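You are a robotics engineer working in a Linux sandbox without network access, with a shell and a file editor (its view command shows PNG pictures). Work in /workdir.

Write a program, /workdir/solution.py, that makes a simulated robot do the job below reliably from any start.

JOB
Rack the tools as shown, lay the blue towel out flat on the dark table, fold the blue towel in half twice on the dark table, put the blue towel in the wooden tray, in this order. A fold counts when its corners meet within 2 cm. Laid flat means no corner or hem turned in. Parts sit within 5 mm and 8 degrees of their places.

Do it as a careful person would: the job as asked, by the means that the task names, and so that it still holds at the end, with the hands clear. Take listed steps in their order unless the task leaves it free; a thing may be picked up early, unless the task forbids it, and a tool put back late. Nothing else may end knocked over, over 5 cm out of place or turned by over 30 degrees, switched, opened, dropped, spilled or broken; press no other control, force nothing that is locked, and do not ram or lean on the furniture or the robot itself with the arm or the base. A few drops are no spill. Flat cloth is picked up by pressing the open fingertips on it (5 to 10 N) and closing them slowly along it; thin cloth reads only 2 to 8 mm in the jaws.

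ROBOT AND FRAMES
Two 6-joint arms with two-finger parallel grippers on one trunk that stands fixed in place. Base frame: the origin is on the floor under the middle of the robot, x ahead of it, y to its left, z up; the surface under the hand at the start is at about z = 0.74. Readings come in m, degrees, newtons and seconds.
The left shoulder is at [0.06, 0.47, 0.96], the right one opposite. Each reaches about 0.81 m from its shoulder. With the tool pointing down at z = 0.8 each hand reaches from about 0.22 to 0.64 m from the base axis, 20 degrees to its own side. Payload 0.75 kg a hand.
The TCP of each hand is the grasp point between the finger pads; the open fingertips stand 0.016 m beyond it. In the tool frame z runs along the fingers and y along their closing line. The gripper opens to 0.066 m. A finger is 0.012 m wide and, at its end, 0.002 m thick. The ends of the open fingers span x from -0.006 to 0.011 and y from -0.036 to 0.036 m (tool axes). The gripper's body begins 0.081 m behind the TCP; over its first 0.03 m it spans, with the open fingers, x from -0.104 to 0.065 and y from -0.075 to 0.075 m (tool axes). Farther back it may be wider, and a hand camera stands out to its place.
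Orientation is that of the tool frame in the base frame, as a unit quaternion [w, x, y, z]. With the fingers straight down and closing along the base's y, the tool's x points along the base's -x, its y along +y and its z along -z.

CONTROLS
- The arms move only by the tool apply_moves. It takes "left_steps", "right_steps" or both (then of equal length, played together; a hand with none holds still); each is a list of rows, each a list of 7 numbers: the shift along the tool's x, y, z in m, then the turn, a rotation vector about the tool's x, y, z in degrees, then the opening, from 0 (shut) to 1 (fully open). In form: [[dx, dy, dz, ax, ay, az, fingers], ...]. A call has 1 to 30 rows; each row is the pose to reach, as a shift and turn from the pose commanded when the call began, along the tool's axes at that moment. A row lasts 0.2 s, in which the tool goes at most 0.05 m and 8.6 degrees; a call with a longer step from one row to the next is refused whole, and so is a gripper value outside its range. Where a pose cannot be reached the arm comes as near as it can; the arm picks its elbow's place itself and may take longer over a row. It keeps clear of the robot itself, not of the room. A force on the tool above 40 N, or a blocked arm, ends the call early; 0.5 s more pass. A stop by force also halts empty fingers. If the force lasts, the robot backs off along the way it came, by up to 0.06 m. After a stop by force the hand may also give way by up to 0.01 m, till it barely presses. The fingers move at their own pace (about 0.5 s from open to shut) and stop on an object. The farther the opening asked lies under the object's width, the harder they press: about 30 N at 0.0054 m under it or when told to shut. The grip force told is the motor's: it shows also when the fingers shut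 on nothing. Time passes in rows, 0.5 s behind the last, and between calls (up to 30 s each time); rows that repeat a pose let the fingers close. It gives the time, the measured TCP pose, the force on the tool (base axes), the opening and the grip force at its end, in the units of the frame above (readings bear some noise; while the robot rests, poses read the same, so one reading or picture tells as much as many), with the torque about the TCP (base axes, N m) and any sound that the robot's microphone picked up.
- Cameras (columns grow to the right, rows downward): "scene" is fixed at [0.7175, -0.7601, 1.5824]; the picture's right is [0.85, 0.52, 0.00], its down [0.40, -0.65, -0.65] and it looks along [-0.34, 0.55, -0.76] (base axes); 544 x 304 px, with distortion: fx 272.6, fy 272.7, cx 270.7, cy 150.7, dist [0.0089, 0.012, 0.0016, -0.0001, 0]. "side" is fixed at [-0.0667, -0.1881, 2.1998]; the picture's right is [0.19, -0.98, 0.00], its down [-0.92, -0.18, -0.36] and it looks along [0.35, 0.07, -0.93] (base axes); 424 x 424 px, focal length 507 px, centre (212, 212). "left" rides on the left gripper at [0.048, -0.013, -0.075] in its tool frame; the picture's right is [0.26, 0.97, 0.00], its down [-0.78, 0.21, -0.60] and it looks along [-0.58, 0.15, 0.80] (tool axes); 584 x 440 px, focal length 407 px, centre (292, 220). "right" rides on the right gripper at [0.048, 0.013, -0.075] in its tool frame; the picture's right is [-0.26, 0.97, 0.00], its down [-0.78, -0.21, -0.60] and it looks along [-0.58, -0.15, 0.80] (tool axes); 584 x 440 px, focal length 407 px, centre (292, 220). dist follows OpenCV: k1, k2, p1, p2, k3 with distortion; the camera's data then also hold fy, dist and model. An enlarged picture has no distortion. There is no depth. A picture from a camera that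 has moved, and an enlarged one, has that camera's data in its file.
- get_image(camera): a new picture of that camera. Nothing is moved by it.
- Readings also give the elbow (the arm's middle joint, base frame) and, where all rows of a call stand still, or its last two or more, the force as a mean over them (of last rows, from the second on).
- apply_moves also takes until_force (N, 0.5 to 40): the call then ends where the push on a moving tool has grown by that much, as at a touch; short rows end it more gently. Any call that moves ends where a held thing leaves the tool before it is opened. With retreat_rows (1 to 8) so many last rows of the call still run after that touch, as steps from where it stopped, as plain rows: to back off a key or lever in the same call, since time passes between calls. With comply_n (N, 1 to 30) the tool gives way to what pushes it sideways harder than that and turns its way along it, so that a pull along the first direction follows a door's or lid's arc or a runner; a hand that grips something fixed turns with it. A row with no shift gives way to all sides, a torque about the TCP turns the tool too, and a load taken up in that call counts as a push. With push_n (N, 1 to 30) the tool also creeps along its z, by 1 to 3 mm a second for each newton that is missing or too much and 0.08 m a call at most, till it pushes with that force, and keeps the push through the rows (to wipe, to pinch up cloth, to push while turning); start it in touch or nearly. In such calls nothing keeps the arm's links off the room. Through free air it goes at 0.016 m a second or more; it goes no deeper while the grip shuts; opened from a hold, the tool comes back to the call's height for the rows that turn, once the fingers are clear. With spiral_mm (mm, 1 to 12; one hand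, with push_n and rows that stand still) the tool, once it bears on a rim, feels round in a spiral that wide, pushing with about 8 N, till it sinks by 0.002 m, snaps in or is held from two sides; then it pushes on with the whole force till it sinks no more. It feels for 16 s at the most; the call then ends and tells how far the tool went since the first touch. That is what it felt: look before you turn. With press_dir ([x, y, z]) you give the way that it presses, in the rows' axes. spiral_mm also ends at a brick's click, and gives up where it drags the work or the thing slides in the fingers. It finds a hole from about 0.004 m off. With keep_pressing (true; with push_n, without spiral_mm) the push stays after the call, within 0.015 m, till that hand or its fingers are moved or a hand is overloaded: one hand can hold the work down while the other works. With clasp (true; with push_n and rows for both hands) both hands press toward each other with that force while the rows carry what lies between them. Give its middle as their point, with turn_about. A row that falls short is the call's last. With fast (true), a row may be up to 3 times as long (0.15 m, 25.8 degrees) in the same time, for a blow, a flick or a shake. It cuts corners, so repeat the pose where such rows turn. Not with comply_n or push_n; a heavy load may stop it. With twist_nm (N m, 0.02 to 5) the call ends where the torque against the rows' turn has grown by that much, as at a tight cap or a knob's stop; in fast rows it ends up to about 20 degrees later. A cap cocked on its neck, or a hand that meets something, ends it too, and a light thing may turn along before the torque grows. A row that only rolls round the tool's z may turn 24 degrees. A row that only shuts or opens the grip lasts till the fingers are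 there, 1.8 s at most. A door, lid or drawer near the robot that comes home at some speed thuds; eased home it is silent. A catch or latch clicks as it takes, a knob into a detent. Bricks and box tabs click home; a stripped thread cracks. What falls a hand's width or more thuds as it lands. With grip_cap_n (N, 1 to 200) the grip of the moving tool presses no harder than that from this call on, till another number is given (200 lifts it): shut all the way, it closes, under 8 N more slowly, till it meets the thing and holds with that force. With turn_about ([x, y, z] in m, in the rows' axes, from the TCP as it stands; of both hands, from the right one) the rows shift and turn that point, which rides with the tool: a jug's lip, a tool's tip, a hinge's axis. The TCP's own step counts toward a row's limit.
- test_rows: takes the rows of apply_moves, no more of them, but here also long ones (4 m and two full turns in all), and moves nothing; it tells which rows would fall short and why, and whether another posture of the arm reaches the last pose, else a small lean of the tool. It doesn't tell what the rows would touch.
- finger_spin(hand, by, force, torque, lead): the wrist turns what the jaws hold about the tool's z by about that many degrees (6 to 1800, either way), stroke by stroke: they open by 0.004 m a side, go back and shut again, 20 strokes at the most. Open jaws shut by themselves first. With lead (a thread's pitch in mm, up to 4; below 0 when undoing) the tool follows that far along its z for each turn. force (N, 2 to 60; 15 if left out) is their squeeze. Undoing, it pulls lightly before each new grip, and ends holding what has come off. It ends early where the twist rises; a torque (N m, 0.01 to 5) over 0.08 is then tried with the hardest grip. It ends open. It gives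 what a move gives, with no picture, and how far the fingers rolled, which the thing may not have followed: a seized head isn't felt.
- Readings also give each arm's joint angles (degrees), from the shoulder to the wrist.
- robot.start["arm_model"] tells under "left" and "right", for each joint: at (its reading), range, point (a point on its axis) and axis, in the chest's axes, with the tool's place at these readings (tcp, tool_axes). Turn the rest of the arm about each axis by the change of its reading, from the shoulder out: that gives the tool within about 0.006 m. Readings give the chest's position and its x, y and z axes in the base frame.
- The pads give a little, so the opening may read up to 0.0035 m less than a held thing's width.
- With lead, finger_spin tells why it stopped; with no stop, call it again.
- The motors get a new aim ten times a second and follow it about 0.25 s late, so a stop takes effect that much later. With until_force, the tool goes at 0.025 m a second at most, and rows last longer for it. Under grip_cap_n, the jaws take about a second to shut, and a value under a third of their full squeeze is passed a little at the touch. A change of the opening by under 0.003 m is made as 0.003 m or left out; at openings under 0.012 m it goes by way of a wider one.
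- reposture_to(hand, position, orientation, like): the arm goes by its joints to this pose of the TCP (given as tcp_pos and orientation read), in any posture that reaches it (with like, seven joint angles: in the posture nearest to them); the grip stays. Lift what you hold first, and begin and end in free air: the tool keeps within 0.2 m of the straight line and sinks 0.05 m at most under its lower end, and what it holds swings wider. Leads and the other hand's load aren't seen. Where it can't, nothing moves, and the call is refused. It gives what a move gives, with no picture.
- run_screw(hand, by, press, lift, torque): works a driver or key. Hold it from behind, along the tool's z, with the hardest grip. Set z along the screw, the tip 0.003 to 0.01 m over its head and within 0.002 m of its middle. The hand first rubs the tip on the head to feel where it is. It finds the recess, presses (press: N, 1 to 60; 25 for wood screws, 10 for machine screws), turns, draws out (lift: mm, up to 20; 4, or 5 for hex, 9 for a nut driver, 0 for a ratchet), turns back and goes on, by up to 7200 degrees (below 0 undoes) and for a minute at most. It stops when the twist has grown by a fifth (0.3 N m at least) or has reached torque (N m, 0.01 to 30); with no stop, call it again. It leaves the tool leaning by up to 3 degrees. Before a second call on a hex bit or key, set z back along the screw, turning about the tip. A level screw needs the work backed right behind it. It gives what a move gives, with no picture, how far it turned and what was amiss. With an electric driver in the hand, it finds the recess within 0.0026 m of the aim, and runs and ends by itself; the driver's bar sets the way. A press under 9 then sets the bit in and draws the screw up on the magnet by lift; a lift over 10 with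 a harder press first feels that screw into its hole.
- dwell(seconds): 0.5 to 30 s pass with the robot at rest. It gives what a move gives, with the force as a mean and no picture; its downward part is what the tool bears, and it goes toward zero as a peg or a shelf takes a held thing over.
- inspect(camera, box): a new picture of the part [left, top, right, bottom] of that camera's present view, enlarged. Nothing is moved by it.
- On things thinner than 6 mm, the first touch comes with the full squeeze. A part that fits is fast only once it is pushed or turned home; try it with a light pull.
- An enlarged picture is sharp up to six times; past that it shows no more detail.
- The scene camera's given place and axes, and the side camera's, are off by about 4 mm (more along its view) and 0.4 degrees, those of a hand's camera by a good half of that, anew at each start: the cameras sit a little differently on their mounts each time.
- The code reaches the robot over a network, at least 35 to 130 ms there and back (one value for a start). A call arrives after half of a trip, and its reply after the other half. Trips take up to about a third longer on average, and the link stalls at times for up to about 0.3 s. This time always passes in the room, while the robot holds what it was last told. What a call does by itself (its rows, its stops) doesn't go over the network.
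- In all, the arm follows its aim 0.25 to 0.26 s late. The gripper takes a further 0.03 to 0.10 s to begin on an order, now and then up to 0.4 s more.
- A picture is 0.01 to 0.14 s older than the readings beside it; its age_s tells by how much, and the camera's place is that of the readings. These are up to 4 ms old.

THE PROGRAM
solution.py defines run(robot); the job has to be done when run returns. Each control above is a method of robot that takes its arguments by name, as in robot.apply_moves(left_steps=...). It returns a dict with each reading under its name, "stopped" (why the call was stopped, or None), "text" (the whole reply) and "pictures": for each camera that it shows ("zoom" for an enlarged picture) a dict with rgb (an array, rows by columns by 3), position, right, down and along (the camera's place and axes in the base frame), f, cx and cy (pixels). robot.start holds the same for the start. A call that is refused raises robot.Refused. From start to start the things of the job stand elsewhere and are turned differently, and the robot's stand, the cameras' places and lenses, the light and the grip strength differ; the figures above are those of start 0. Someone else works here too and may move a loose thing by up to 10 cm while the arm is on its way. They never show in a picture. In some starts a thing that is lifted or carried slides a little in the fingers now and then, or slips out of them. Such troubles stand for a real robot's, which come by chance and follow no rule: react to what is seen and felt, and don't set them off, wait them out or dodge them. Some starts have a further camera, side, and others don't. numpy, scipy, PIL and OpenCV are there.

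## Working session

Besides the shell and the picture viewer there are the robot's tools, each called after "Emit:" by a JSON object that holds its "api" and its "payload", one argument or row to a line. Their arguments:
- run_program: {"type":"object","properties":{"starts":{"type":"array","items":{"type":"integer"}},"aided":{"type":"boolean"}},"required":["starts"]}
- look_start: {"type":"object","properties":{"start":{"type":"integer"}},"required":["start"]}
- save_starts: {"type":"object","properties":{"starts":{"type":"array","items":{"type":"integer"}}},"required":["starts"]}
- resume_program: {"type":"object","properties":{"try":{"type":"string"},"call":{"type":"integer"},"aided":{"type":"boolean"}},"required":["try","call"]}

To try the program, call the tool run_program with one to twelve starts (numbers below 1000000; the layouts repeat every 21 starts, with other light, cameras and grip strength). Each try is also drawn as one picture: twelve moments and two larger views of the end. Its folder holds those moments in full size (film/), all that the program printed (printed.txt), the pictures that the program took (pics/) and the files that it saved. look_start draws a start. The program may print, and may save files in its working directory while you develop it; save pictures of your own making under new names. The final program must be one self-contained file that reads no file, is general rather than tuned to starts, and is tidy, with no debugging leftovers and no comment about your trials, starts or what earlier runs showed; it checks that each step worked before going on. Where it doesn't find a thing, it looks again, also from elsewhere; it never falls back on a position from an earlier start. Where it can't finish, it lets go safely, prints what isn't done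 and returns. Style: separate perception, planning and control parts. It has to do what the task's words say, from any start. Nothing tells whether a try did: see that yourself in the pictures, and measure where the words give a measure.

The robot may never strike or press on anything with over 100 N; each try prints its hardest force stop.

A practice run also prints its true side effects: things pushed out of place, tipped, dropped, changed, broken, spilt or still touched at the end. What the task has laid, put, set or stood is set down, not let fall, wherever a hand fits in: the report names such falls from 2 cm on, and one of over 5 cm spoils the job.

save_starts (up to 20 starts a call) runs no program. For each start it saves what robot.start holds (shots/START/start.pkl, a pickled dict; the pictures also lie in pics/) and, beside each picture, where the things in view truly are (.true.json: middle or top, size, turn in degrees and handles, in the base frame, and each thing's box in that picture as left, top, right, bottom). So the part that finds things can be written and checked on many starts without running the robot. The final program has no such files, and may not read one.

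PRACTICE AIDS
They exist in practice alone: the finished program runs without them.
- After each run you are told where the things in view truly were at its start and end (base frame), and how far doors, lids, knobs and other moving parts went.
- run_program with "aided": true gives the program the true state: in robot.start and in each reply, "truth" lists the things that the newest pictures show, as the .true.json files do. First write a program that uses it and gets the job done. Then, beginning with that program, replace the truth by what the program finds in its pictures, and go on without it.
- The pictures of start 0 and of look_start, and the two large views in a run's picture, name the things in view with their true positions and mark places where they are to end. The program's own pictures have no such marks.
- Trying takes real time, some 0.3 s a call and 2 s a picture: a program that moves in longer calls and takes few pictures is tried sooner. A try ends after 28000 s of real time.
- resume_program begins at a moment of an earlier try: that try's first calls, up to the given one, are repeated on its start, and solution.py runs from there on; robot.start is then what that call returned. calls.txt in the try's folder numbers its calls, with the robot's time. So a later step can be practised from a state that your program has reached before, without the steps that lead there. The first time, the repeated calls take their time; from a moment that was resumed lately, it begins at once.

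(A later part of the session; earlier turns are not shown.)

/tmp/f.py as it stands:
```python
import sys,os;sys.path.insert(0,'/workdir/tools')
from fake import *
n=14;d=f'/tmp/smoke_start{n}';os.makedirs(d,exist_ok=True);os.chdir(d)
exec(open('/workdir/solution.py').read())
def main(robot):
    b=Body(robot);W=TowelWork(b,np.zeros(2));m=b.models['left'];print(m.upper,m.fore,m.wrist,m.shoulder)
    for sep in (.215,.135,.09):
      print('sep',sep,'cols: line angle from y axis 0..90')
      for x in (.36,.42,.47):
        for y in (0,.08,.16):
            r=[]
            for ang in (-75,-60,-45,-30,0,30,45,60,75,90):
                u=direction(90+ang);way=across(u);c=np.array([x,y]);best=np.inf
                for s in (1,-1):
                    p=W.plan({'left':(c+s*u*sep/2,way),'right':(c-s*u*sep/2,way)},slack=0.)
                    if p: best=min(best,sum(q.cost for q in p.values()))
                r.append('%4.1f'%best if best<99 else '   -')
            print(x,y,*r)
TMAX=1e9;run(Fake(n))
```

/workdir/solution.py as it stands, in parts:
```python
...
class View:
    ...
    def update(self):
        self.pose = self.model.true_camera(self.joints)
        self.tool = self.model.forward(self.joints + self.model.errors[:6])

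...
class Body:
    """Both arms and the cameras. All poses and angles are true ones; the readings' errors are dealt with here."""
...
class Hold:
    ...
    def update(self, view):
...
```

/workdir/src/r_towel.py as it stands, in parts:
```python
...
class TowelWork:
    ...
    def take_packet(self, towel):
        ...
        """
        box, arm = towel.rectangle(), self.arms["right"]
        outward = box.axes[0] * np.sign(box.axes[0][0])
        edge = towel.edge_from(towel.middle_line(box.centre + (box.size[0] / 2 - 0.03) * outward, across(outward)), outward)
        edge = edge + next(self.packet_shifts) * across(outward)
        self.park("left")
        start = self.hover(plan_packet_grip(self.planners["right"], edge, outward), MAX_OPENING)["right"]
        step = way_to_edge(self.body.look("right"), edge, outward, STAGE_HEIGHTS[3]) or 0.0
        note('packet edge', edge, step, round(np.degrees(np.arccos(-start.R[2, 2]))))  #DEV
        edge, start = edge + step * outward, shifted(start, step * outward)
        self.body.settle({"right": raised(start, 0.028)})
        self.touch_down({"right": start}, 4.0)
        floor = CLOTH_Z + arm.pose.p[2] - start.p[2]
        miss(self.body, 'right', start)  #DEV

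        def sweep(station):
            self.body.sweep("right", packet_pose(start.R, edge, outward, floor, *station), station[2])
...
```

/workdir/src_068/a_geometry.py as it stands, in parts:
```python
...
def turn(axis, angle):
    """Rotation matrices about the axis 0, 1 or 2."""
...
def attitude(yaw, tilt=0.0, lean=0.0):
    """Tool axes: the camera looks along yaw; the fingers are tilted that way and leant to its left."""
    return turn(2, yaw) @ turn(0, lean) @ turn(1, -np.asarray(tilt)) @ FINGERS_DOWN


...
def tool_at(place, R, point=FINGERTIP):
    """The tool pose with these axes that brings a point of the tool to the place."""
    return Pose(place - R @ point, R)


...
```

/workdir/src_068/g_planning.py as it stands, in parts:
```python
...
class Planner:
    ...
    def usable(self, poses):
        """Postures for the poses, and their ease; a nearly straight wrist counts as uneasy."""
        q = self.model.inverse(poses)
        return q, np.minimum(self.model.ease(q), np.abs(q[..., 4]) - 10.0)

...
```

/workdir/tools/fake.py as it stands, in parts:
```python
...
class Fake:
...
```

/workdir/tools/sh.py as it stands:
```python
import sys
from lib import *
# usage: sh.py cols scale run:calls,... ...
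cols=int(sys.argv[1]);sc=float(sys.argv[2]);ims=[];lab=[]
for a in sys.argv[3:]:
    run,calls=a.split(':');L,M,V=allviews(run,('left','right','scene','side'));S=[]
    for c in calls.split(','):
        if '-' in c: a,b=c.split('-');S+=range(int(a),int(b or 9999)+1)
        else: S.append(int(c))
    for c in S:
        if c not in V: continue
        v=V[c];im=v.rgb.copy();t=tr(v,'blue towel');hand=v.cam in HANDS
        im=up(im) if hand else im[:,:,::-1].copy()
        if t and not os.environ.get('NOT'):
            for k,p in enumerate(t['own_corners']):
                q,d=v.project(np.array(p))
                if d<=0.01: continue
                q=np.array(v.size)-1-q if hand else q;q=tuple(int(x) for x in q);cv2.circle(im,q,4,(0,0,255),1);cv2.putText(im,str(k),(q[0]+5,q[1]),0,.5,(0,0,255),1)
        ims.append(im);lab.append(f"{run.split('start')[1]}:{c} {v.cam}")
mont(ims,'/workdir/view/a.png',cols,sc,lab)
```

```bash
cd /workdir; for r in runs/068_*; do grep -h "scooped\|STAGE [34]" $r/o.txt | sed 's/\[[0-9 -]*\] \[[0-9 -]*\] \[[0-9 -]*\] \[[0-9 -]*\]//' | cut -c1-130 | sed "s/^/${r#runs/068_start} /"; done | head -70
```

```text
101 [628 940s] STAGE 3 3 [0.1989 0.1473] misfit 0.0120 D01 56 D23 7 D03 55 D12 5 max 60
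101 [648 962s] scooped 0.0029 22.3  open 0.23 D01 62 D23 9 D03 58 D12 5 max 66
101 [660 978s] STAGE 3 0 [0.207 0.141] misfit 0.0180 D01 61 D23 14 D03 54 D12 5 max 66
102 [509 716s] STAGE 3 3 [0.1993 0.1479] misfit 0.0103 D01 6 D23 6 D03 8 D12 4 max 9
102 [530 739s] scooped 0.0075 13.2  open 0.24 D01 13 D23 7 D03 6 D12 4 max 13
102 [546 766s] STAGE 4 4 [0.1905 0.1425] misfit 0.0195 D01 9 D23 8 D03 9 D12 8 max 12
103 [616 965s] STAGE 3 0 [0.2281 0.2037] misfit 0.0728 D01 172 D23 118 D03 6 D12 57 max 172
104 [662 986s] STAGE 3 3 [0.1996 0.1469] misfit 0.0136 D01 7 D23 11 D03 2 D12 5 max 12
104 [682 1007s] scooped 0.0029 17.8  open 0.25 D01 7 D23 15 D03 3 D12 9 max 15
104 [695 1026s] STAGE 3 3 [0.2006 0.1494] misfit 0.0138 D01 7 D23 20 D03 3 D12 13 max 20
104 [715 1047s] scooped 0.0029 18.2  open 0.24 D01 7 D23 19 D03 2 D12 13 max 19
104 [726 1061s] STAGE 3 3 [0.1952 0.1494] misfit 0.0130 D01 6 D23 28 D03 2 D12 22 max 28
104 [746 1081s] scooped 0.0 17.2  open 0.27 D01 6 D23 27 D03 1 D12 21 max 27
104 [757 1093s] STAGE 3 0 [0.214  0.1673] misfit 0.0350 D01 7 D23 64 D03 4 D12 60 max 66
105 [500 672s] STAGE 3 0 [0.2013 0.1549] misfit 0.0197 D01 15 D23 2 D03 12 D12 4 max 15
105 [765 1134s] STAGE 3 3 [0.2011 0.1425] misfit 0.0101 D01 18 D23 47 D03 7 D12 45 max 50
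105 [786 1160s] scooped 0.0032 20.2  open 0.24 D01 22 D23 46 D03 7 D12 40 max 49
105 [795 1169s] STAGE 3 3 [0.2    0.1418] misfit 0.0093 D01 21 D23 46 D03 7 D12 39 max 49
105 [815 1193s] scooped 0.0029 20.3  open 0.24 D01 22 D23 46 D03 6 D12 36 max 48
105 [824 1203s] STAGE 3 3 [0.1987 0.1435] misfit 0.0108 D01 22 D23 46 D03 6 D12 36 max 48
105 [844 1226s] scooped 0.0 24.0  open 0.26 D01 22 D23 46 D03 6 D12 36 max 48
105 [855 1239s] STAGE 3 0 [0.2075 0.1405] misfit 0.0172 D01 48 D23 43 D03 3 D12 23 max 50
108 [447 618s] STAGE 3 3 [0.1981 0.1461] misfit 0.0096 D01 99 D23 5 D03 3 D12 101 max 101
108 [467 640s] scooped 0.0058 16.9  open 0.22 D01 99 D23 5 D03 3 D12 101 max 101
108 [481 665s] STAGE 4 4 [0.1905 0.1408] misfit 0.0070 D01 26 D23 3 D03 4 D12 25 max 26
110 [434 583s] STAGE 3 0 [0.2022 0.1486] misfit 0.0140 D01 97 D23 7 D03 101 D12 6 max 103
111 [641 980s] STAGE 3 3 [0.2002 0.1437] misfit 0.0120 D01 7 D23 8 D03 12 D12 3 max 12
111 [661 1001s] scooped 0.0042 25.9  open 0.22 D01 5 D23 7 D03 10 D12 4 max 11
111 [679 1032s] STAGE 4 4 [0.1897 0.1403] misfit 0.0050 D01 3 D23 18 D03 17 D12 3 max 18
```

```bash
cd /workdir; for f in f8 f9 f10 f11 f12 f13; do echo "== $f"; cut -c1-260 exp/$f.py | head -32; done | head -150; for r in 055 056 057 058 059 060 061 062 063 064 065 066; do echo "$r $(tail -c 1500 runs/${r}_start98/solution.py 2>/dev/null | md5sum | cut -c1-4) $(wc -l < runs/${r}_start98/o.txt)"; done | tr '\n' ';'
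```

```text
== f8
TMAX=520
def main(robot):
    b,_=boot(robot);T=true_room(b,robot);X=Things(b);W=TowelWork(b,X);W.place=np.array(T['blue towel']['centre'][:2])
    t=T['wooden tray'];b.room.solids.pop('wooden tray');X.put('tray',Pose(at_height(t['centre'],TABLE_Z),turn(2,t['yaw'])))
    VAR.update(tent=.018,over=.013,draw=.04,inset=.012,firm=1.2,steps=0,bite=.046,parts=[slice(1,7),slice(7,11)])
    towel=W.map_towel(STAGE_HEIGHTS[2])
    W.fold_strip(towel,plan_packet(b.planners,b.room));towel=W.map_towel(STAGE_HEIGHTS[3]);note('PACKET',towel.rectangle().size,spread_of(robot))
    W.into_tray(towel);towel=W.map_towel(STAGE_HEIGHTS[4]);note('TRAY',towel.rectangle().size,spread_of(robot))
== f9
TMAX=520
def take(W,edge,outward):
    b=W.body;arm=W.arms['right'];r=b.robot
    def st(tag,look='right'):
        b.look(look);note(tag,'w %.1f/%.0f'%(arm.width*1e3,arm.squeeze),'tip %s'%((arm.fingertip-at_height(edge,TABLE_Z))*1e3).round(),corners(r),spread_of(r))
    ch={'left':pinch_choices(W.planners['left'],edge-.15*outward,outward,slack=90.,other=False),'right':pinch_choices(W.planners['right'],edge-VAR['mid']*outward,-outward,slack=0.,other=False)}
    found=choose_together(W.planners,ch,.035)
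    T=W.hover(found);note([round(np.degrees(np.arccos(-t.R[2,2]))) for t in T.values()],[round(yaw_of(t.R)) for t in T.values()])
    b.set_grips({'left':.02},grip_cap_n=NO_CAP)
    b.settle({h:raised(t,.028) for h,t in T.items()})
    W.touch_down({'left':raised(T['left'],.003)},8.,keep_pressing=True)
    t=T['right'];t=tool_at(t.p+t.R@FINGERTIP+.003*UP,turn(2,bearing(outward))@turn(1,VAR['lean'])@turn(2,-bearing(outward))@t.R)
    W.close_on_cloth({'right':t},VAR['F'],False);st('first')
    low=arm.pose;low=Pose(low.p,T['right'].R);low=tool_at(arm.fingertip,T['right'].R)
    b.steer({'right':shifted(low,-VAR['back']*outward,VAR['up'])},.04);st('up')
    b.set_grips({'right':VAR['open']},3,grip_cap_n=NO_CAP);st('open')
    b.steer({'right':shifted(low,-VAR['back2']*outward,VAR['over'])},.04);st('down')
    b.set_grips({'right':0.},5,grip_cap_n=CLOTH_SQUEEZE);W.tighten(['right']);st('face')
    b.lift(['left'],.09);W.park('left')
    return outward
def main(robot):
    b,_=boot(robot);T=true_room(b,robot);X=Things(b);W=TowelWork(b,X);W.place=np.array(T['blue towel']['centre'][:2])
    t=T['wooden tray'];b.room.solids.pop('wooden tray');X.put('tray',Pose(at_height(t['centre'],TABLE_Z),turn(2,t['yaw'])));X.sight_again=lambda n:True
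    VAR.update(mid=.026,lean=2.,F=5.,back=.018,up=.027,open=.032,back2=.020,over=.010,tray=((-.25,.19),(-.20,.15),(-.12,.085),(-.05,.05),(.055,.028)))
    W.take_packet=lambda towel:take(W,np.array([.484,-.004]),np.array([1.,0.]))
    W.into_tray(None);W.place=np.array(t['centre'][:2]);v=W.view_from_above('right',W.place,.35);note('TRAY',TowelMap([v],CLOTH_Z+.009).rectangle().size,corners(robot),spread_of(robot))
== f10
TMAX=520
def take(W,edge,outward):
    b=W.body;arm=W.arms['right'];r=b.robot
    def st(tag,look='right'):
        b.look(look);note(tag,'w %.1f/%.0f'%(arm.width*1e3,arm.squeeze),'tip %s'%((arm.fingertip-at_height(edge,TABLE_Z))*1e3).round(),corners(r),spread_of(r))
    W.park('left')
    ch=ridge_choices(W.planners['right'],edge-VAR['inset']*outward+VAR['side']*across(outward),outward,0.)
    T=W.hover({'right':ch[0]},VAR['op']);t=raised(T['right'],.004);note(round(np.degrees(np.arccos(-t.R[2,2]))),round(yaw_of(t.R)))
    b.settle({'right':raised(t,.028)});st('over')
    W.touch_down({'right':t},VAR['F']);miss(b,'right',t);st('down')
    W.work_fingers(['right'],np.append(np.linspace(VAR['op'],0.,9)[1:],[0.]*3),VAR['F'],0,grip_cap_n=VAR['sq']);st('shut')
    W.tighten(['right'])
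    return outward
def main(robot):
    b,_=boot(robot);T=true_room(b,robot);X=Things(b);W=TowelWork(b,X);W.place=np.array(T['blue towel']['centre'][:2])
    t=T['wooden tray'];b.room.solids.pop('wooden tray');X.put('tray',Pose(at_height(t['centre'],TABLE_Z),turn(2,t['yaw'])));X.sight_again=lambda n:True
    VAR.update(inset=.021,side=0.,op=.056,F=9.,sq=20.,tray=((-.25,.21),(-.20,.165),(-.12,.09),(-.05,.05),(.075,.028)))
    W.take_packet=lambda towel:take(W,np.array([.484,-.004]),np.array([1.,0.]))
    W.into_tray(None);W.place=np.array(t['centre'][:2]);v=W.view_from_above('right',W.place,.35);note('TRAY',TowelMap([v],CLOTH_Z+.009).rectangle().size,corners(robot),spread_of(robot))
== f11
TMAX=520
def take(W,edge,outward):
    b=W.body;arm=W.arms['right'];r=b.robot;op=VAR['op'];L=VAR['lean']
    def st(tag,look='right'):
        b.look(look);note(tag,'w %.1f/%.0f'%(arm.width*1e3,arm.squeeze),'tip %s'%((arm.fingertip-at_height(edge,TABLE_Z))*1e3).round(),corners(r),spread_of(r))
    ch={'right':pinch_choices(W.planners['right'],edge+(VAR['out']-op/2)*outward,-outward,slack=0.,other=False)}
    if VAR['pin']: ch['left']=ridge_choices(W.planners['left'],edge-VAR['pin']*outward+.02*across(outward),outward,40.)
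    else: W.park('left')
    m=W.planners['right'].model;sh=lambda c,d:c._replace(posture=m.inverse(shifted(m.forward(c.posture),d*outward)))
    found=choose_together(W.planners,{**ch,'right':[sh(c,-.045) for c in ch['right']]},.025);found['right']=sh(found['right'],.045)
    T=W.hover(found,op);note([round(np.degrees(np.arccos(-t.R[2,2]))) for t in T.values()],[round(yaw_of(t.R)) for t in T.values()])
    if VAR['pin']:
        b.set_grips({'left':.02},grip_cap_n=NO_CAP);b.settle({'left':raised(T['left'],.028)})
        W.touch_down({'left':raised(T['left'],.003)},8.,keep_pressing=True)
    t=T['right'];t=tool_at(t.p+t.R@FINGERTIP+(op/2*np.sin(np.radians(L))-.002)*UP,turn(2,bearing(outward))@turn(1,L)@turn(2,-bearing(outward))@t.R)
    b.settle({'right':raised(t,.028)})
    W.touch_down({'right':t},VAR['F']);miss(b,'right',t);st('down')
    for d in VAR['push']:
        b.shift({'right':shifted(arm.aim,-d*outward)},.04,1,**b.pushing(['right'],VAR['F']));st('pushed')
    for o in VAR['gaps']:
        W.work_fingers(['right'],np.append(np.linspace(arm.grip,o,5)[1:],[o]*(3 if o==0 else 1)),VAR['F'],VAR['in'],grip_cap_n=VAR['sq']);st('shut')
    W.tighten(['right'])
    if VAR['pin']: b.lift(['left'],.09);W.park('left')
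    return outward
def main(robot):
    b,_=boot(robot);T=true_room(b,robot);X=Things(b);W=TowelWork(b,X);W.place=np.array(T['blue towel']['centre'][:2])
    t=T['wooden tray'];b.room.solids.pop('wooden tray');X.put('tray',Pose(at_height(t['centre'],TABLE_Z),turn(2,t['yaw'])));X.sight_again=lambda n:True
    VAR.update(out=.010,op=.066,lean=10.,F=3.,sq=20.,pin=.16,push=(.04,.025),gaps=(.03,0.),tray=((-.25,.19),(-.20,.15),(-.12,.085),(-.05,.05),(.055,.028)));VAR['in']=0.
    W.take_packet=lambda towel:take(W,np.array([.484,-.004]),np.array([1.,0.]))
    W.into_tray(None);W.place=np.array(t['centre'][:2]);v=W.view_from_above('right',W.place,.35);note('TRAY',TowelMap([v],CLOTH_Z+.009).rectangle().size,corners(robot),spread_of(robot))
== f12
TMAX=520
def take(W,edge,outward):
    b=W.body;arm=W.arms['right'];r=b.robot;op=VAR['op'];L=VAR['lean']
    def st(tag,look='right'):
        b.look(look);note(tag,'w %.1f/%.0f'%(arm.width*1e3,arm.squeeze),'tip %s'%((arm.fingertip-at_height(edge,TABLE_Z))*1e3).round(),corners(r),spread_of(r))
    ch={'right':pinch_choices(W.planners['right'],edge+(VAR['out']-op/2)*outward+VAR['side']*across(outward),-outward,slack=0.,other=False)}
    ch['left']=ridge_choices(W.planners['left'],edge-VAR['pin']*outward+.0*across(outward),outward,40.)
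    m=W.planners['right'].model;sh=lambda c,d:c._replace(posture=m.inverse(shifted(m.forward(c.posture),d*outward)))
    found=choose_together(W.planners,{**ch,'right':[sh(c,-VAR['push']) for c in ch['right']]},.025);found['right']=sh(found['right'],VAR['push'])
    T=W.hover(found,op);note([round(np.degrees(np.arccos(-t.R[2,2]))) for t in T.values()],[round(yaw_of(t.R)) for t in T.values()])
    t=T['right'];t=tool_at(t.p+t.R@FINGERTIP+(op/2*np.sin(np.radians(L))-.002)*UP,turn(2,bearing(outward))@turn(1,L)@turn(2,-bearing(outward))@t.R)
    b.set_grips({'left':.02},grip_cap_n=NO_CAP);b.settle({'left':raised(T['left'],.028),'right':raised(t,.028)})
    W.touch_down({'left':raised(T['left'],.003)},12.,keep_pressing=True)
    W.touch_down({'right':t},4.);miss(b,'right',t);st('down')
    t=Pose(at_height(t.p,arm.pose.p[2]),t.R)
    b.steer({'right':shifted(t,-.003*outward,VAR['h1'])},.04)
    b.steer({'right':shifted(t,-VAR['push']*outward,VAR['h1'])},.04);st('pushed')
    b.set_grips({'right':VAR['gap']},4,grip_cap_n=NO_CAP);st('half')
    for d,h in VAR['pull']:
        b.steer({'right':shifted(t,d*outward,h)},.03);st('pulled')
    b.set_grips({'right':0.},4,grip_cap_n=VAR['sq']);W.tighten(['right']);st('shut')
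    b.lift(['left'],.09);W.park('left')
    return outward
def main(robot):
    b,_=boot(robot);T=true_room(b,robot);X=Things(b);W=TowelWork(b,X);W.place=np.array(T['blue towel']['centre'][:2])
    t=T['wooden tray'];b.room.solids.pop('wooden tray');X.put('tray',Pose(at_height(t['centre'],TABLE_Z),turn(2,t['yaw'])));X.sight_again=lambda n:True
    VAR.update(out=.010,side=-.005,op=.056,lean=11.,sq=18.,pin=.158,push=.040,h1=-.001,gap=.0125,pull=((-.025,.003),(-.010,.005)),tray=((-.25,.20),(-.20,.155),(-.12,.085),(-.05,.05),(.06,.028)))
    W.take_packet=lambda towel:take(W,np.array([.484,-.004]),np.array([1.,0.]))
    W.into_tray(None);W.place=np.array(t['centre'][:2]);v=W.view_from_above('right',W.place,.35);note('TRAY',TowelMap([v],CLOTH_Z+.009).rectangle().size,corners(robot),spread_of(robot))
== f13
TMAX=520
def take(W,edge,outward):
    b=W.body;arm=W.arms['right'];r=b.robot;op=VAR['op'];L=VAR['lean']
    def st(tag,look='right'):
        b.look(look);note(tag,'w %.1f/%.0f'%(arm.width*1e3,arm.squeeze),'tip %s'%((arm.fingertip-at_height(edge,TABLE_Z))*1e3).round(),corners(r),spread_of(r))
    def sweep(target,gap,n=4):
        f=eased(n);b.play({'right':resampled(arm.leading(target),np.append(f,1.))},{'right':arm.grip+np.append(f,1.)*(gap-arm.grip)})
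    W.park('left')
    ch=pinch_choices(W.planners['right'],edge+(VAR['out']-op/2)*outward+VAR['side']*across(outward),-outward,slack=0.,other=False)
    t=W.hover({'right':ch[0]},op)['right'];note(round(np.degrees(np.arccos(-t.R[2,2]))))
    t=tool_at(t.p+t.R@FINGERTIP+(op/2*np.sin(np.radians(L))+.001)*UP,turn(2,bearing(outward))@turn(1,L)@turn(2,-bearing(outward))@t.R)
    b.settle({'right':raised(t,.028)})
    W.touch_down({'right':t},4.);miss(b,'right',t);st('down')
    t=Pose(at_height(t.p,arm.pose.p[2]-op/2*np.sin(np.radians(L))),t.R)
    for x,z,gap in VAR['path']:
        sweep(shifted(t,x*outward,z+gap/2*np.sin(np.radians(L))),gap);st('step')
    b.set_grips({'right':0.},3,grip_cap_n=VAR['sq']);W.tighten(['right']);st('shut')
    return outward
def main(robot):
    b,_=boot(robot);T=true_room(b,robot);X=Things(b);W=TowelWork(b,X);W.place=np.array(T['blue towel']['centre'][:2])
    t=T['wooden tray'];b.room.solids.pop('wooden tray');X.put('tray',Pose(at_height(t['centre'],TABLE_Z),turn(2,t['yaw'])));X.sight_again=lambda n:True
    VAR.update(out=.004,side=-.005,op=.066,lean=11.,sq=22.,path=((-.002,-.001,.048),(-.012,.018,.040),(-.027,.030,.036),(-.031,.005,.036),(-.020,.008,.014)),tray=((-.25,.21),(-.20,.165),(-.12,.09),(-.05,.05),(.07,.028)))
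    W.take_packet=lambda towel:take(W,np.array([.484,-.004]),np.array([1.,0.]))
    W.into_tray(None);W.place=np.array(t['centre'][:2]);v=W.view_from_above('right',W.place,.35);note('TRAY',TowelMap([v],CLOTH_Z+.009).rectangle().size,corners(robot),spread_of(robot))
055 815c 12;056 815c 12;057 aa37 23;058 0207 9;059 0b7d 11;060 4fb9 21;061 f55f 11;062 a935 10;063 855d 13;064 c178 13;065 6f75 12;066 fd5c 13;
```

```bash
cd /workdir; for r in 057 058 059 060 061 062 063 064 065 066; do echo "== $r $(grep -o 'VAR.update([^)]*' runs/${r}_start98/solution.py | tail -1 | cut -c12-120)"; grep -h "w [0-9]\|TRAY" runs/${r}_start98/o.txt | sed 's/\[[0-9 -]*\] \[[0-9 -]*\] \[[0-9 -]*\] \[[0-9 -]*\]//; s/open 0...//' | cut -c1-110 | tail -6; done
```

```text
== 057 inset=.010,side=0.,op=.056,F=9.,sq=20.,tray=((-.25,.21
[4 323s] over w 55.5/0 tip [-7.  1. 37.]   D01 8 D23 3 D03 6 D12 3 max 8
[8 327s] down w 55.9/1 tip [-3.  3.  6.]   D01 8 D23 3 D03 6 D12 3 max 8
[10 330s] shut w 0.0/26 tip [3. 1. 5.]   D01 13 D23 4 D03 10 D12 4 max 13
    W.into_tray(None);W.place=np.array(t['centre'][:2]);v=W.view_from_above('right',W.place,.35);note('TRAY',T
== 058 inset=.021,side=0.,op=.056,F=9.,sq=20.,tray=((-.25,.21
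[4 323s] over w 55.5/0 tip [-19.   2.  37.]   D01 8 D23 3 D03 6 D12 3 max 8
[8 327s] down w 55.5/0 tip [-17.   1.   7.]   D01 7 D23 4 D03 6 D12 2 max 7
[10 330s] shut w 2.3/20 tip [-16.   6.   5.]   D01 14 D23 5 D03 10 D12 4 max 14
[22 351s] TRAY [0.2487 0.1831]   D01 84 D23 86 D03 80 D12 106 max 162
== 059 out=.010,op=.066,lean=10.,F=3.,sq=20.,pin=False,push=(.03,.02
[7 328s] down w 65.4/0 tip [-24.  -3.   8.]   D01 8 D23 3 D03 6 D12 3 max 8
[9 330s] pushed w 66.1/2 tip [-38. -10.   8.]   D01 8 D23 3 D03 6 D12 3 max 8
[11 332s] pushed w 66.1/2 tip [-51. -14.   8.]   D01 8 D23 3 D03 6 D12 3 max 8
[13 334s] shut w 31.5/2 tip [-55. -15.   5.]   D01 8 D23 4 D03 6 D12 3 max 8
[15 336s] shut w 11.8/17 tip [-72.  -4.   5.]   D01 11 D23 5 D03 8 D12 3 max 11
[27 357s] TRAY [0.3013 0.1627]   D01 71 D23 216 D03 19 D12 238 max 238
== 060 out=.010,op=.066,lean=10.,F=3.,sq=20.,pin=True,push=(.04,.025
    W.into_tray(None);W.place=np.array(t['centre'][:2]);v=W.view_from_above('right',W.place,.35);note('TRAY',T
== 061 out=.010,op=.066,lean=10.,F=3.,sq=20.,pin=.16,push=(.04,.025
[14 336s] down w 64.6/0 tip [-22.  -3.   9.]   D01 8 D23 3 D03 6 D12 3 max 8
[16 338s] pushed w 66.1/1 tip [-41. -10.   8.]   D01 7 D23 5 D03 6 D12 2 max 7
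[18 340s] pushed w 66.1/1 tip [-57. -14.   8.]   D01 8 D23 4 D03 7 D12 4 max 8
[20 342s] shut w 31.9/2 tip [-62. -14.   6.]   D01 8 D23 4 D03 6 D12 3 max 8
[22 345s] shut w 3.0/21 tip [-84.   1.   6.]   D01 8 D23 4 D03 8 D12 3 max 8
[37 370s] TRAY [0.2009 0.1551]   D01 39 D23 2 D03 36 D12 11 max 39
== 062 out=.010,side=-.005,op=.056,lean=11.,sq=18.,pin=.15,push=.028,h1=.0015,h2=.004,tray=((-.25,.20
[13 335s] down w 55.1/0 tip [-17.  -9.   9.]   D01 8 D23 4 D03 7 D12 4 max 8
[16 338s] pushed w 55.5/0 tip [-45.  -9.  15.]   D01 8 D23 3 D03 6 D12 3 max 8
[18 340s] half w 30.0/0 tip [-47. -10.  14.]   D01 8 D23 4 D03 7 D12 4 max 8
[21 349s] shut w 3.0/17 tip [-49.  -8.  10.]   D01 11 D23 3 D03 10 D12 4 max 12
[36 374s] TRAY [0.1955 0.1769]   D01 69 D23 1 D03 69 D12 9 max 69
== 063 out=.010,side=-.005,op=.056,lean=11.,sq=18.,pin=.15,push=.034,h1=-.001,light=3.,pull=((-.020,.010
[18 340s] half w 14.1/1 tip [-53.  -9.  12.]   D01 8 D23 4 D03 6 D12 3 max 8
[20 342s] light w 6.1/4 tip [-54.  -9.  13.]   D01 8 D23 2 D03 5 D12 6 max 8
[22 344s] pulled w 6.1/4 tip [-44.  -5.  17.]   D01 7 D23 3 D03 8 D12 6 max 9
[24 347s] pulled w 5.3/5 tip [-32.  -2.  24.]   D01 6 D23 4 D03 13 D12 11 max 14
[26 348s] shut w 4.2/16 tip [-33.  -2.  24.]   D01 6 D23 4 D03 13 D12 11 max 15
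[41 374s] TRAY [0.2055 0.1445]   D01 7 D23 2 D03 31 D12 31 max 31
== 064 out=.010,side=-.005,op=.056,lean=11.,sq=18.,pin=.158,push=.040,h1=-.001,gap=.0125,pull=((-.025,.003
[18 340s] half w 10.3/0 tip [-58. -10.  13.]   D01 7 D23 3 D03 5 D12 4 max 7
[20 343s] pulled w 11.0/1 tip [-45.  -7.  12.]   D01 7 D23 3 D03 5 D12 5 max 7
[22 344s] pulled w 11.4/3 tip [-40.  -2.  12.]   D01 7 D23 4 D03 9 D12 10 max 12
[23 346s]    ! {'stopped': 'stopped in row 1 (right hand): the held thing left the tool; the commanded pose is
[25 347s] shut w 5.3/13 tip [-35.  -3.  13.]   D01 5 D23 3 D03 10 D12 11 max 13
[40 373s] TRAY [0.2077 0.1471]   D01 12 D23 2 D03 37 D12 31 max 37
== 065 out=.004,side=-.005,op=.066,lean=9.,sq=18.,path=((-.002,0.,.048
[9 330s] step w 48.3/0 tip [-30.  -9.  11.]   D01 8 D23 3 D03 6 D12 3 max 8
[11 331s] step w 30.4/0 tip [-33.  -8.  21.]   D01 7 D23 3 D03 6 D12 3 max 7
[13 333s] step w 19.0/0 tip [-33.  -6.  28.]   D01 7 D23 3 D03 6 D12 3 max 7
[15 336s] step w 17.9/0 tip [-35. -10.   7.]   D01 8 D23 3 D03 6 D12 3 max 8
[17 337s] shut w 12.5/16 tip [-35. -10.   6.]   D01 7 D23 4 D03 6 D12 3 max 7
[29 362s] TRAY [0.2911 0.1594]   D01 124 D23 107 D03 42 D12 33 max 147
== 066 out=.004,side=-.005,op=.066,lean=11.,sq=22.,path=((-.002,-.001,.048
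[11 331s] step w 41.0/0 tip [-40.  -8.  25.]   D01 7 D23 3 D03 6 D12 3 max 7
[13 333s] step w 35.0/0 tip [-57.  -6.  36.]   D01 7 D23 3 D03 6 D12 3 max 7
[15 335s] step w 35.0/0 tip [-59.  -8.  14.]   D01 8 D23 3 D03 6 D12 3 max 8
[17 336s] step w 13.7/0 tip [-48.  -8.  13.]   D01 8 D23 4 D03 7 D12 3 max 8
[19 339s] shut w 4.9/19 tip [-48.  -9.  13.]   D01 7 D23 4 D03 7 D12 3 max 7
[31 359s] TRAY [0.1918 0.1453]   D01 6 D23 6 D03 8 D12 6 max 11
```

```bash
cd /workdir; cat tools/csmoke.py | cut -c1-240; cat exp/dev.py | cut -c1-220 | head -70; sed -n 1,400p src/g_planning.py | grep -n "def \|^class " 
```

```text
import sys,os,time,traceback
from fake import Fake
from lay import things
import numpy as np
src=open('/workdir/solution.py').read()
for n in map(int,sys.argv[1:]) if len(sys.argv)>1 else range(21):
    d=f'/tmp/smoke_start{n}';os.makedirs(d,exist_ok=True);os.chdir(d)
    g={'__name__':'sol'};exec(compile(src,'solution.py','exec'),g);globals().update({k:v for k,v in g.items() if k not in ('__name__','sys','os','src','n')})
    g['TowelMap0']=g['TowelMap'];g["told"]=g["corners"]=g['spread_of']=g['corners_now']=lambda *r:'';g['way_to_stripe']=g['way_to_edge']=lambda *a:None;g['RIDGE_READING']=(0,1)
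    class Syn(TowelMap):
        def __init__(s,c,size,ang):
            s.chart=chart=Chart((0.20,-0.90),(1.0,0.55),0.0015);P=chart.places();s.ax=turn(2,ang)[:2,:2].T;L=(P-c)@s.ax.T;s.views=[]
            s.mask=(np.abs(L)<np.array(size)/2).all(-1)&(P[...,0]>.258);s.seen=np.ones(chart.shape,bool);s.whiteness=((L[...,1]%.044)<.01)*1.*s.mask
            s.area=s.mask.sum()*chart.step**2;s.found=True;s.outline=chart.place(max(cv2.findContours(s.mask.astype(np.uint8),cv2.RETR_EXTERNAL,cv2.CHAIN_APPROX_NONE)[0],key=len)[:,0,::-1]);s.centre=P[s.mask].mean(0)
        def stripes_near(s,p): return s.ax[0]
    class Blind:
        def __init__(s,*a): pass
        found=True;outline=np.array([[.47,0]])
        def edge_from(s,p,w): return p+.03*w
        def outer_corner(s,w): return np.array([.47,c[1]+w[1]*.185])
    g['TowelMap']=Blind
    F=Fake(n);b=Body(F);T=things(n%21);T.update(things(n%21+21) if n%21<19 else {});X=Things(b);b.room.wall_y=T['dark tableT']['top'][1]+.74
    for k in ('stand','tray','leaflet'):
        t=T.get(NAMES[k])
        if t and 'yaw' in t: X.put(k,Pose(at_height(t['centre'],TABLE_Z),turn(2,t['yaw'])))
    for k in PARTS: X.put(k,seat_of(k,X.poses))
    if 'spoon rest' in T: t=T['spoon rest'];b.room.solids['spoon rest']=[Solid(t['centre'],TABLE_Z+REST_TOP,(.05,.016),t['yaw'])]
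    GAP=[1];play0=b.play
    def play(rows,*a,**k):
        gp=b.planners['left'].gap_to_other(*[rows.get(h,b.arms[h].command[None]) for h in HANDS]).min();GAP[0]=min(GAP[0],gp)
        if gp<.008 and os.environ.get("V"): print(round(gp,3),[x.name for x in traceback.extract_stack()][-6:-1])
        return play0(rows,*a,**k)
    b.play=play
    W=TowelWork(b,X);X.sight_again=lambda n:True;c=W.spot=plan_spot(b.planners,b.room);pk=plan_packet(b.planners,b.room);e=np.array([.445,c[1]]);out=[n,c.round(3),'crowd %.2f'%b.room.crowding(c[None],np.array([.1325,.1825]),.02)[0],pk.round
    def far():
        m=Syn(c,S,90);H=[h for h in m.hems_from_corners() if h.ends[0].place[0]>c[0]];m.hems_from_corners=lambda:H;m.hems_on_outline=lambda:[];return W.lay_by_hem(m)
    def wing(sg):
        m=Syn(c,S,90);a=np.array([.31,c[1]-sg*.07]);e=np.array([.52,c[1]+sg*.2]);w=unit(e-a);i=across(w)*-sg
        m.hems_from_corners=lambda:[Hem([Corner(a,unit(w+i),w,.5),Corner(e,unit(i-w),-w,2.)],length(e-a))];m.hems_on_outline=lambda:[];return W.lay_by_hem(m)
    def dbl():
        tip,way=plan_lane(b.planners,b.room);W.trailing_corner=lambda t,w:Corner(tip+.01*way,way,way,.5);W.lay_doubled(Syn(np.array(T['blue towel']['centre'][:2]),(.17,.14),20))
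    def tray(sg): g["PACKET_READING"]=(0,1);W.into_tray(Syn(pk-[.095,0],(.19,.14),5*sg))
    def cover():
        vs=W.views_round(c);ch=Chart(c-[.15,.2],c+[.15,.2],.004);out.append('cover %.3f'%np.max([v.coverage(ch,.742,.5)>0 for v in vs],0).mean())
    if os.environ.get('COV'):
        for vx,vy,vd,vp,vw in eval(os.environ['COV']):
            g['VAR'].update(vx=vx,vy=vy,vd=vd,vp=vp,vw=vw);W.park(*HANDS);t=F.t
            vs=W.views_round(c);ch=Chart(c-[.16,.21],c+[.16,.21],.02);M=np.array([v.coverage(ch,.742,.5)>0 for v in vs]);print(n,(vx,vy,vd,vp,vw),len(vs),'cover %.3f both %.2f t %.0f'%(M.max(0).mean(),M.min(0).mean(),F.t-t),[v.pose.p.round(
            if os.environ.get('V'):
                for r in (M[0]+2*M[-1])[::-1,::-1]: print(''.join('.LR#'[i] for i in r))
        continue
    for name,f in (('map',cover),('dbl',dbl),('w+',lambda:wing(1)),('w-',lambda:wing(-1)),('near',lambda:W.lay_by_hem(Syn(c,S,90))),('far',far),('pull',lambda:W.pull_in(Syn(c-[.11,0],S,90))),('f1',lambda:W.fold_sheet(Syn(c,S,90))),
                   ('f2',lambda:W.fold_strip(Syn(e-.068*AHEAD,(.37,.136),90))),('t+',lambda:tray(1)),('t-',lambda:tray(-1))):
        t=F.t
        if os.environ.get('ONLY') and name not in os.environ['ONLY'].split(): continue
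        try: W.park(*HANDS);GAP[0]=1;r=f();out.append('%s %.0f gap %.0f%s'%(name,F.t-t,GAP[0]*1e3,' FALSE' if r is False else ''))
        except Exception as ex:
            out.append('%s %r@%s'%(name,ex,[x.name for x in traceback.extract_tb(ex.__traceback__)][-3:]));b.set_grips(dict.fromkeys(HANDS,.06))
            if not isinstance(ex,(Slip,Trouble)): traceback.print_exc(limit=-1);sys.exit()
    print(*out,[l.split()[1] for l in open('o.txt') if l.startswith(' way')],flush=True)
import pickle, time, os, sys, traceback
np.set_printoptions(precision=4,suppress=True,linewidth=200)
class Spy:
    def __init__(s,robot):
        s.r=robot;s.start=robot.start;s.Refused=robot.Refused;s.truth={};s.body=None
        if robot.start.get('t',1)>0:
            z=pickle.load(open('/workdir/cal/start%s.pkl'%hashlib_key(robot),'rb')) if os.path.exists('/workdir/cal/start%s.pkl'%hashlib_key(robot)) else pickle.load(open('/workdir/shots/%s/start.pkl'%hashlib_key(robot),
            s.start={**z,**robot.start,'pictures':z['pictures'],'arm_model':z['arm_model']}
        elif int(hashlib_key(robot))>39: pickle.dump(dict(robot.start),open('/workdir/cal/start%s.pkl'%hashlib_key(robot),'wb'))
        s.f=open('log.stream','wb');s.n=0;s.t=robot.start.get('t',0);s.rec('start',{},s.start,0)
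    def rec(s,name,k,r,w):
        d=dict(r);d['pictures']={c:{a:(cv2.imencode('.png',v)[1] if a=='rgb' else v) for a,v in p.items()} for c,p in r.get('pictures',{}).items()};d['wall']=w
        if s.body: d['errors']={h:m.errors.copy() for h,m in s.body.models.items()}
        for t in r.get('truth') or []: s.truth[t['name']+('T' if 'top' in t else '')]=t
        s.t=r.get('t',s.t)
        pickle.dump((name,k,d),s.f);s.f.flush()
    def __getattr__(s,name):
        def f(**k):
            if s.t>globals().get('TMAX',1e9): raise SystemExit('time cap')
            t=time.time();r=getattr(s.r,name)(**k);s.n+=1;s.rec(name,k,r,time.time()-t)
            ex={a:b for a,b in r.items() if not a.startswith(('left_','right_','chest','truth','text','pictures','taken','stops so','stopped in')) and 'joints allow' not in a and a!='t' and b}
            if ex: note('   !',ex)
            return r
        return f
_F=None;SPY=None
def note(*a):
    global _F
    if _F is None: _F=open('o.txt','w')
    print(f'[{SPY.n} {SPY.t:.0f}s]' if SPY else '',*a,file=_F,flush=True)
def show(b,h,tag=''):
    a=b.arms[h];note(tag,h,'pos',(a.pose.p*1e3).round(1),'lag',((a.pose.p-a.aim.p)*1e3).round(1),'F',a.force.round(1),'w',a.width,b.reply[h+'_finger_force'])
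def run(robot):
    global SPY
    SPY=Spy(robot);t=time.time();c=time.process_time()
    try: main(SPY)
    except SystemExit as e: note(e)
    except BaseException: note(traceback.format_exc());print(traceback.format_exc()[-200:])
    print('wall %.0f cpu %.0f'%(time.time()-t,time.process_time()-c))
def boot(robot):
    b=Body(robot);robot.body=b;cv2.setNumThreads(1)
    f='/workdir/cal/%s.pkl'%hashlib_key(robot)
    if robot.start['t']>0:
        for h,e in pickle.load(open(f,'rb')).items(): b.models[h].errors=e
        for h in HANDS:
            b.arms[h].command_known=False
            if b.arms[h].width<.015: b.arms[h].grip=0
        return b,None
    if os.path.exists(f) and not globals().get('SURVEY_ALWAYS'):
        for h,e in pickle.load(open(f,'rb')).items(): b.models[h].errors=e
        return b,None
    views=survey(b);note('matches',*[b.models[h].errors.round(3) for h in HANDS])
    pickle.dump({h:b.models[h].errors for h in HANDS},open(f,'wb'))
    return b,views
def hashlib_key(robot): return os.path.basename(os.getcwd()).split('start')[1].split('_')[0]
5:class Solid:
8:    def __init__(self, centre, top, half=(0.0, 0.0), yaw=0.0, radius=0.0):
12:    def rim(self):
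15:    def ground_distance(self, points):
18:    def distance(self, points):
23:class Room:
26:    def __init__(self):
30:    def distance(self, points, ignore=()):
37:    def crowding(self, centre, half, margin, over=TABLE_Z):
54:class Planner:
59:    def __init__(self, arm, other_arm, room):
63:    def clearance(self, q, opening=None, ignore=(), touch_table=False, other=None, sag=0.0, loaded=True):
81:    def gap_to_other(self, q, other):
87:    def usable(self, poses):
92:    def ranked(self, poses, cost, gap=0.03, most=1, **how):
102:    def choose(self, poses, cost, gap=0.03, **how):
105:    def is_smooth(self, path):
109:    def route(self, goal, gap=0.03, **how):
136:    def sight_gap(self, target, sights, ignore):
142:    def viewpoint(self, target, distance, pitch=15.0, yaw=None, avoid=(), subject=None, other=None):
160:def choose_together(planners, choices, gap=0.012):
```

```bash
cd /workdir/tools; cat > reach.py <<'EOF'
import sys,os
from fake import Fake
import numpy as np
src=open('/workdir/solution.py').read()
d='/tmp/smoke_start3';os.makedirs(d,exist_ok=True);os.chdir(d)
g={'__name__':'sol'};exec(compile(src,'solution.py','exec'),g);globals().update({k:v for k,v in g.items() if k not in ('__name__','sys','os','src')})
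b=Body(Fake(3));P=b.planners['right']
print(b.robot.start['arm_model']['right'] if 0 else '', getattr(P.model,'limits',None))
for y in (-.09,-.03,.04):
  for flip in (-90,90):
    print('y',y,'flip',flip)
    for L in (11,20,28,36,45,55):
        row=[]
        for T in range(-36,49,12):
            ax=turn(1,L)@attitude(180+flip,T)
            q,e=P.usable(tool_at(np.array([.46,y,.75]),ax));row.append('%4.0f'%e)
        print(L,*row)
EOF
python reach.py; sed -n 85,100p ../src/g_planning.py; grep -n "def attitude" -A12 ../src/a_geometry.py
```

```text
 [[-175.  175.]
 [-104.   70.]
 [   2.  178.]
 [-175.  175.]
 [-105.  126.]
 [-175.  175.]]
y -0.09 flip -90
11  -18  -18  -18    4   11   16   17    8
20  -18  -18  -18  -18    3    9   12   12
28  -18  -18  -18  -18   -9    3    7    9
36  -18  -18  -18  -18  -18   -7    1    5
45  -19  -18  -18  -18  -18  -18   -7   -1
55  -21  -19  -19  -19  -19  -20  -22   -7
y -0.09 flip 90
11   17   16   12    5  -18  -18  -18  -18
20   13   10    4  -15  -18  -18  -18  -18
28    8    4   -6  -18  -18  -18  -18  -18
36    2   -5  -18  -18  -18  -18  -18  -19
45   -6  -18  -18  -18  -18  -18  -18  -20
55  -22  -21  -19  -19  -19  -19  -21  -24
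y -0.03 flip -90
11  -18  -18  -18  -18   -1    8   11   10
20  -18  -18  -18  -18  -18   -0    6    8
28  -18  -18  -18  -18  -18  -18   -0    4
36  -18  -18  -18  -18  -18  -18   -9   -1
45  -18  -18  -18  -18  -18  -18  -20   -8
55  -21  -19  -19  -19  -19  -20  -22  -20
y -0.03 flip 90
11   12    9    1  -18  -18  -18  -18  -18
20    6    1  -18  -18  -18  -18  -18  -18
28    0  -12  -18  -18  -18  -18  -18  -18
36   -7  -18  -18  -18  -18  -18  -18  -19
45  -20  -18  -18  -18  -18  -18  -18  -20
55  -22  -20  -19  -19  -19  -19  -21  -25
y 0.04 flip -90
11  -18  -18  -18  -18  -18  -18    1    4
20  -18  -18  -18  -18  -18  -18  -10   -1
28  -18  -18  -18  -18  -18  -18  -18   -7
36  -18  -18  -18  -18  -18  -18  -18  -20
45  -18  -18  -18  -18  -18  -18  -19  -22
55  -21  -19  -18  -18  -19  -20  -21  -23
y 0.04 flip 90
11    1  -18  -18  -18  -18  -18  -18  -18
20   -7  -18  -18  -18  -18  -18  -18  -18
28  -18  -18  -18  -18  -18  -18  -18  -18
36  -18  -18  -18  -18  -18  -18  -18  -18
45  -20  -18  -18  -18  -18  -18  -18  -21
55  -21  -20  -19  -18  -18  -18  -21  -26
        return (np.sqrt(np.abs(squares)) - radii[:, None] - their_radii).min((-1, -2)) - 0.012

    def usable(self, poses):
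        """Postures for the poses, and their ease; a nearly straight wrist counts as uneasy."""
        q = self.model.inverse(poses)
        return q, np.minimum(self.model.ease(q), np.abs(q[..., 4]) - 10.0)

    def ranked(self, poses, cost, gap=0.03, most=1, **how):
        """The cheapest of the poses that the arm reaches with room to spare."""
        q, ease = self.usable(poses)
        cost = cost + 0.1 * np.maximum(12.0 - ease, 0.0)
        order, free = np.array([i for i in np.argsort(cost) if ease[i] > 0 and cost[i] < np.inf], int), []
        for part in np.array_split(order, len(order) // 60 + 1):
            if len(free) < most:
                free += list(part[self.clearance(q[part], **how) >= gap])
        return [Choice(i, q[i], cost[i]) for i in free[:most]]
121:def attitude(yaw, tilt=0.0, lean=0.0):
122-    """Tool axes: the camera looks along yaw; the fingers are tilted that way and leant to its left."""
123-    return turn(2, yaw) @ turn(0, lean) @ turn(1, -np.asarray(tilt)) @ FINGERS_DOWN
124-
125-
126-def tipped(yaw, toward, angle):
127-    """Tool axes: first fingers down at this yaw, then tipped by the angle so that they point toward a bearing."""
128-    return turn(2, toward) @ turn(1, -np.asarray(angle)) @ turn(2, yaw - toward) @ FINGERS_DOWN
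129-
130-
131-def yaw_of(R):
132-    """The yaw that the tool would have if it were tipped back to fingers down."""
133-    return bearing(np.array([R[1, 1] - R[0, 0], -R[1, 0] - R[0, 1]]))
```

```bash
cd /workdir; for s in 105 110 100; do grep -h "HOP\|scooped\|packet edge\|miss" runs/069_start$s/o.txt | sed 's/\[[0-9 -]*\] \[[0-9 -]*\] \[[0-9 -]*\] \[[0-9 -]*\]//; s/open 0...//' | awk '/HOP/{p=1} p' | cut -c1-110 | grep -v "miss" | paste - - - | sed 's/D01[^m]*max/max/g; s/packet edge//' | cut -c1-200; done; cd tools; rm -f ../view/a.png; NOT=1 python sh.py 6 .55 069_start105:268-282,295-308,322-335,349-362,378-392
```

```text
[261 419s] HOP C 0 False   max 37	[263 422s]  [ 0.4785 -0.088 ] -0.00010497912764549297 11	[278 437s] scooped 0.0032 20.7   max 36
[287 453s] HOP D 1 False   max 36	[290 459s]  [ 0.5008 -0.0763] -0.0014677722752094273 21	[307 475s] scooped 0.0 17.0   max 36
[315 490s] HOP E 0 False   max 36	[318 496s]  [ 0.5023 -0.0946] -0.00011523298919200939 13	[333 511s] scooped 0.0052 20.5   max 37
[342 527s] HOP F 1 False   max 38	[345 533s]  [ 0.5079 -0.0682] 0.0005488298088312145 21	[362 549s] scooped 0.0 25.8   max 39
[370 563s] HOP A 0 False   max 39	[373 569s]  [ 0.5083 -0.0788] 6.250061094760853e-05 16	[388 584s] scooped 0.0 18.1   max 38
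[396 598s] HOP B 1 False   max 38	[399 604s]  [ 0.5163 -0.0862] -0.0013281241804361348 21	[414 620s] scooped 0.0038 20.4   max 40
[423 636s] HOP C 1 False   max 40	[426 642s]  [ 0.5228 -0.0685] -0.002984373345971108 26	[441 657s] scooped 0.0 20.6   max 40
[449 671s] HOP D 0 False   max 40	[452 677s]  [ 0.5323 -0.0888] 0.0006083990633487697 21	[469 695s] scooped 0.0 0.0   max 40
[477 709s] HOP E 1 False   max 40	[480 715s]  [ 0.5383 -0.0814] -0.0014999997615814213 26	[495 731s] scooped 0.0029 20.1   max 40
[504 747s] HOP F 0 False   max 45	[507 753s]  [ 0.5413 -0.0989] -0.0039865714311599736 21	[524 770s] scooped 0.0 5.6   max 45
[534 787s] HOP A 1 True   max 45	[537 794s]  [ 0.5458 -0.0756] -0.0006445296853780751 32	[552 809s] scooped 0.0 0.0   max 44
[562 826s] HOP B 0 True   max 44	[565 833s]  [ 0.5383 -0.0872] 0.00025488391518592793 26	[580 849s] scooped 0.0029 20.2   max 44
[588 864s] HOP C 0 True   max 47	[590 868s]  [ 0.5439 -0.0966] -0.004499999321997166 21	
[404 718s] HOP D 0 False   max 28	[407 724s]  [ 0.4792 -0.079 ] -0.0002656248211860661 13	[424 743s] scooped 0.0 7.2   max 28
[432 757s] HOP E 1 False   max 28	[435 763s]  [ 0.477  -0.0718] 0.0012680678814649578 21	[450 779s] scooped 0.0038 27.9   max 43
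[461 798s] HOP F 0 True   max 65	[464 804s]  [ 0.4872 -0.087 ] -0.004812499023973942 13	[481 821s] scooped 0.0 17.8   max 64
[491 837s] HOP A 1 True   max 64	[494 844s]  [ 0.496  -0.0629] -0.001989745050668717 21	[509 858s] scooped 0.0019 27.5   max 65
[520 877s] HOP B 0 True   max 65		
```

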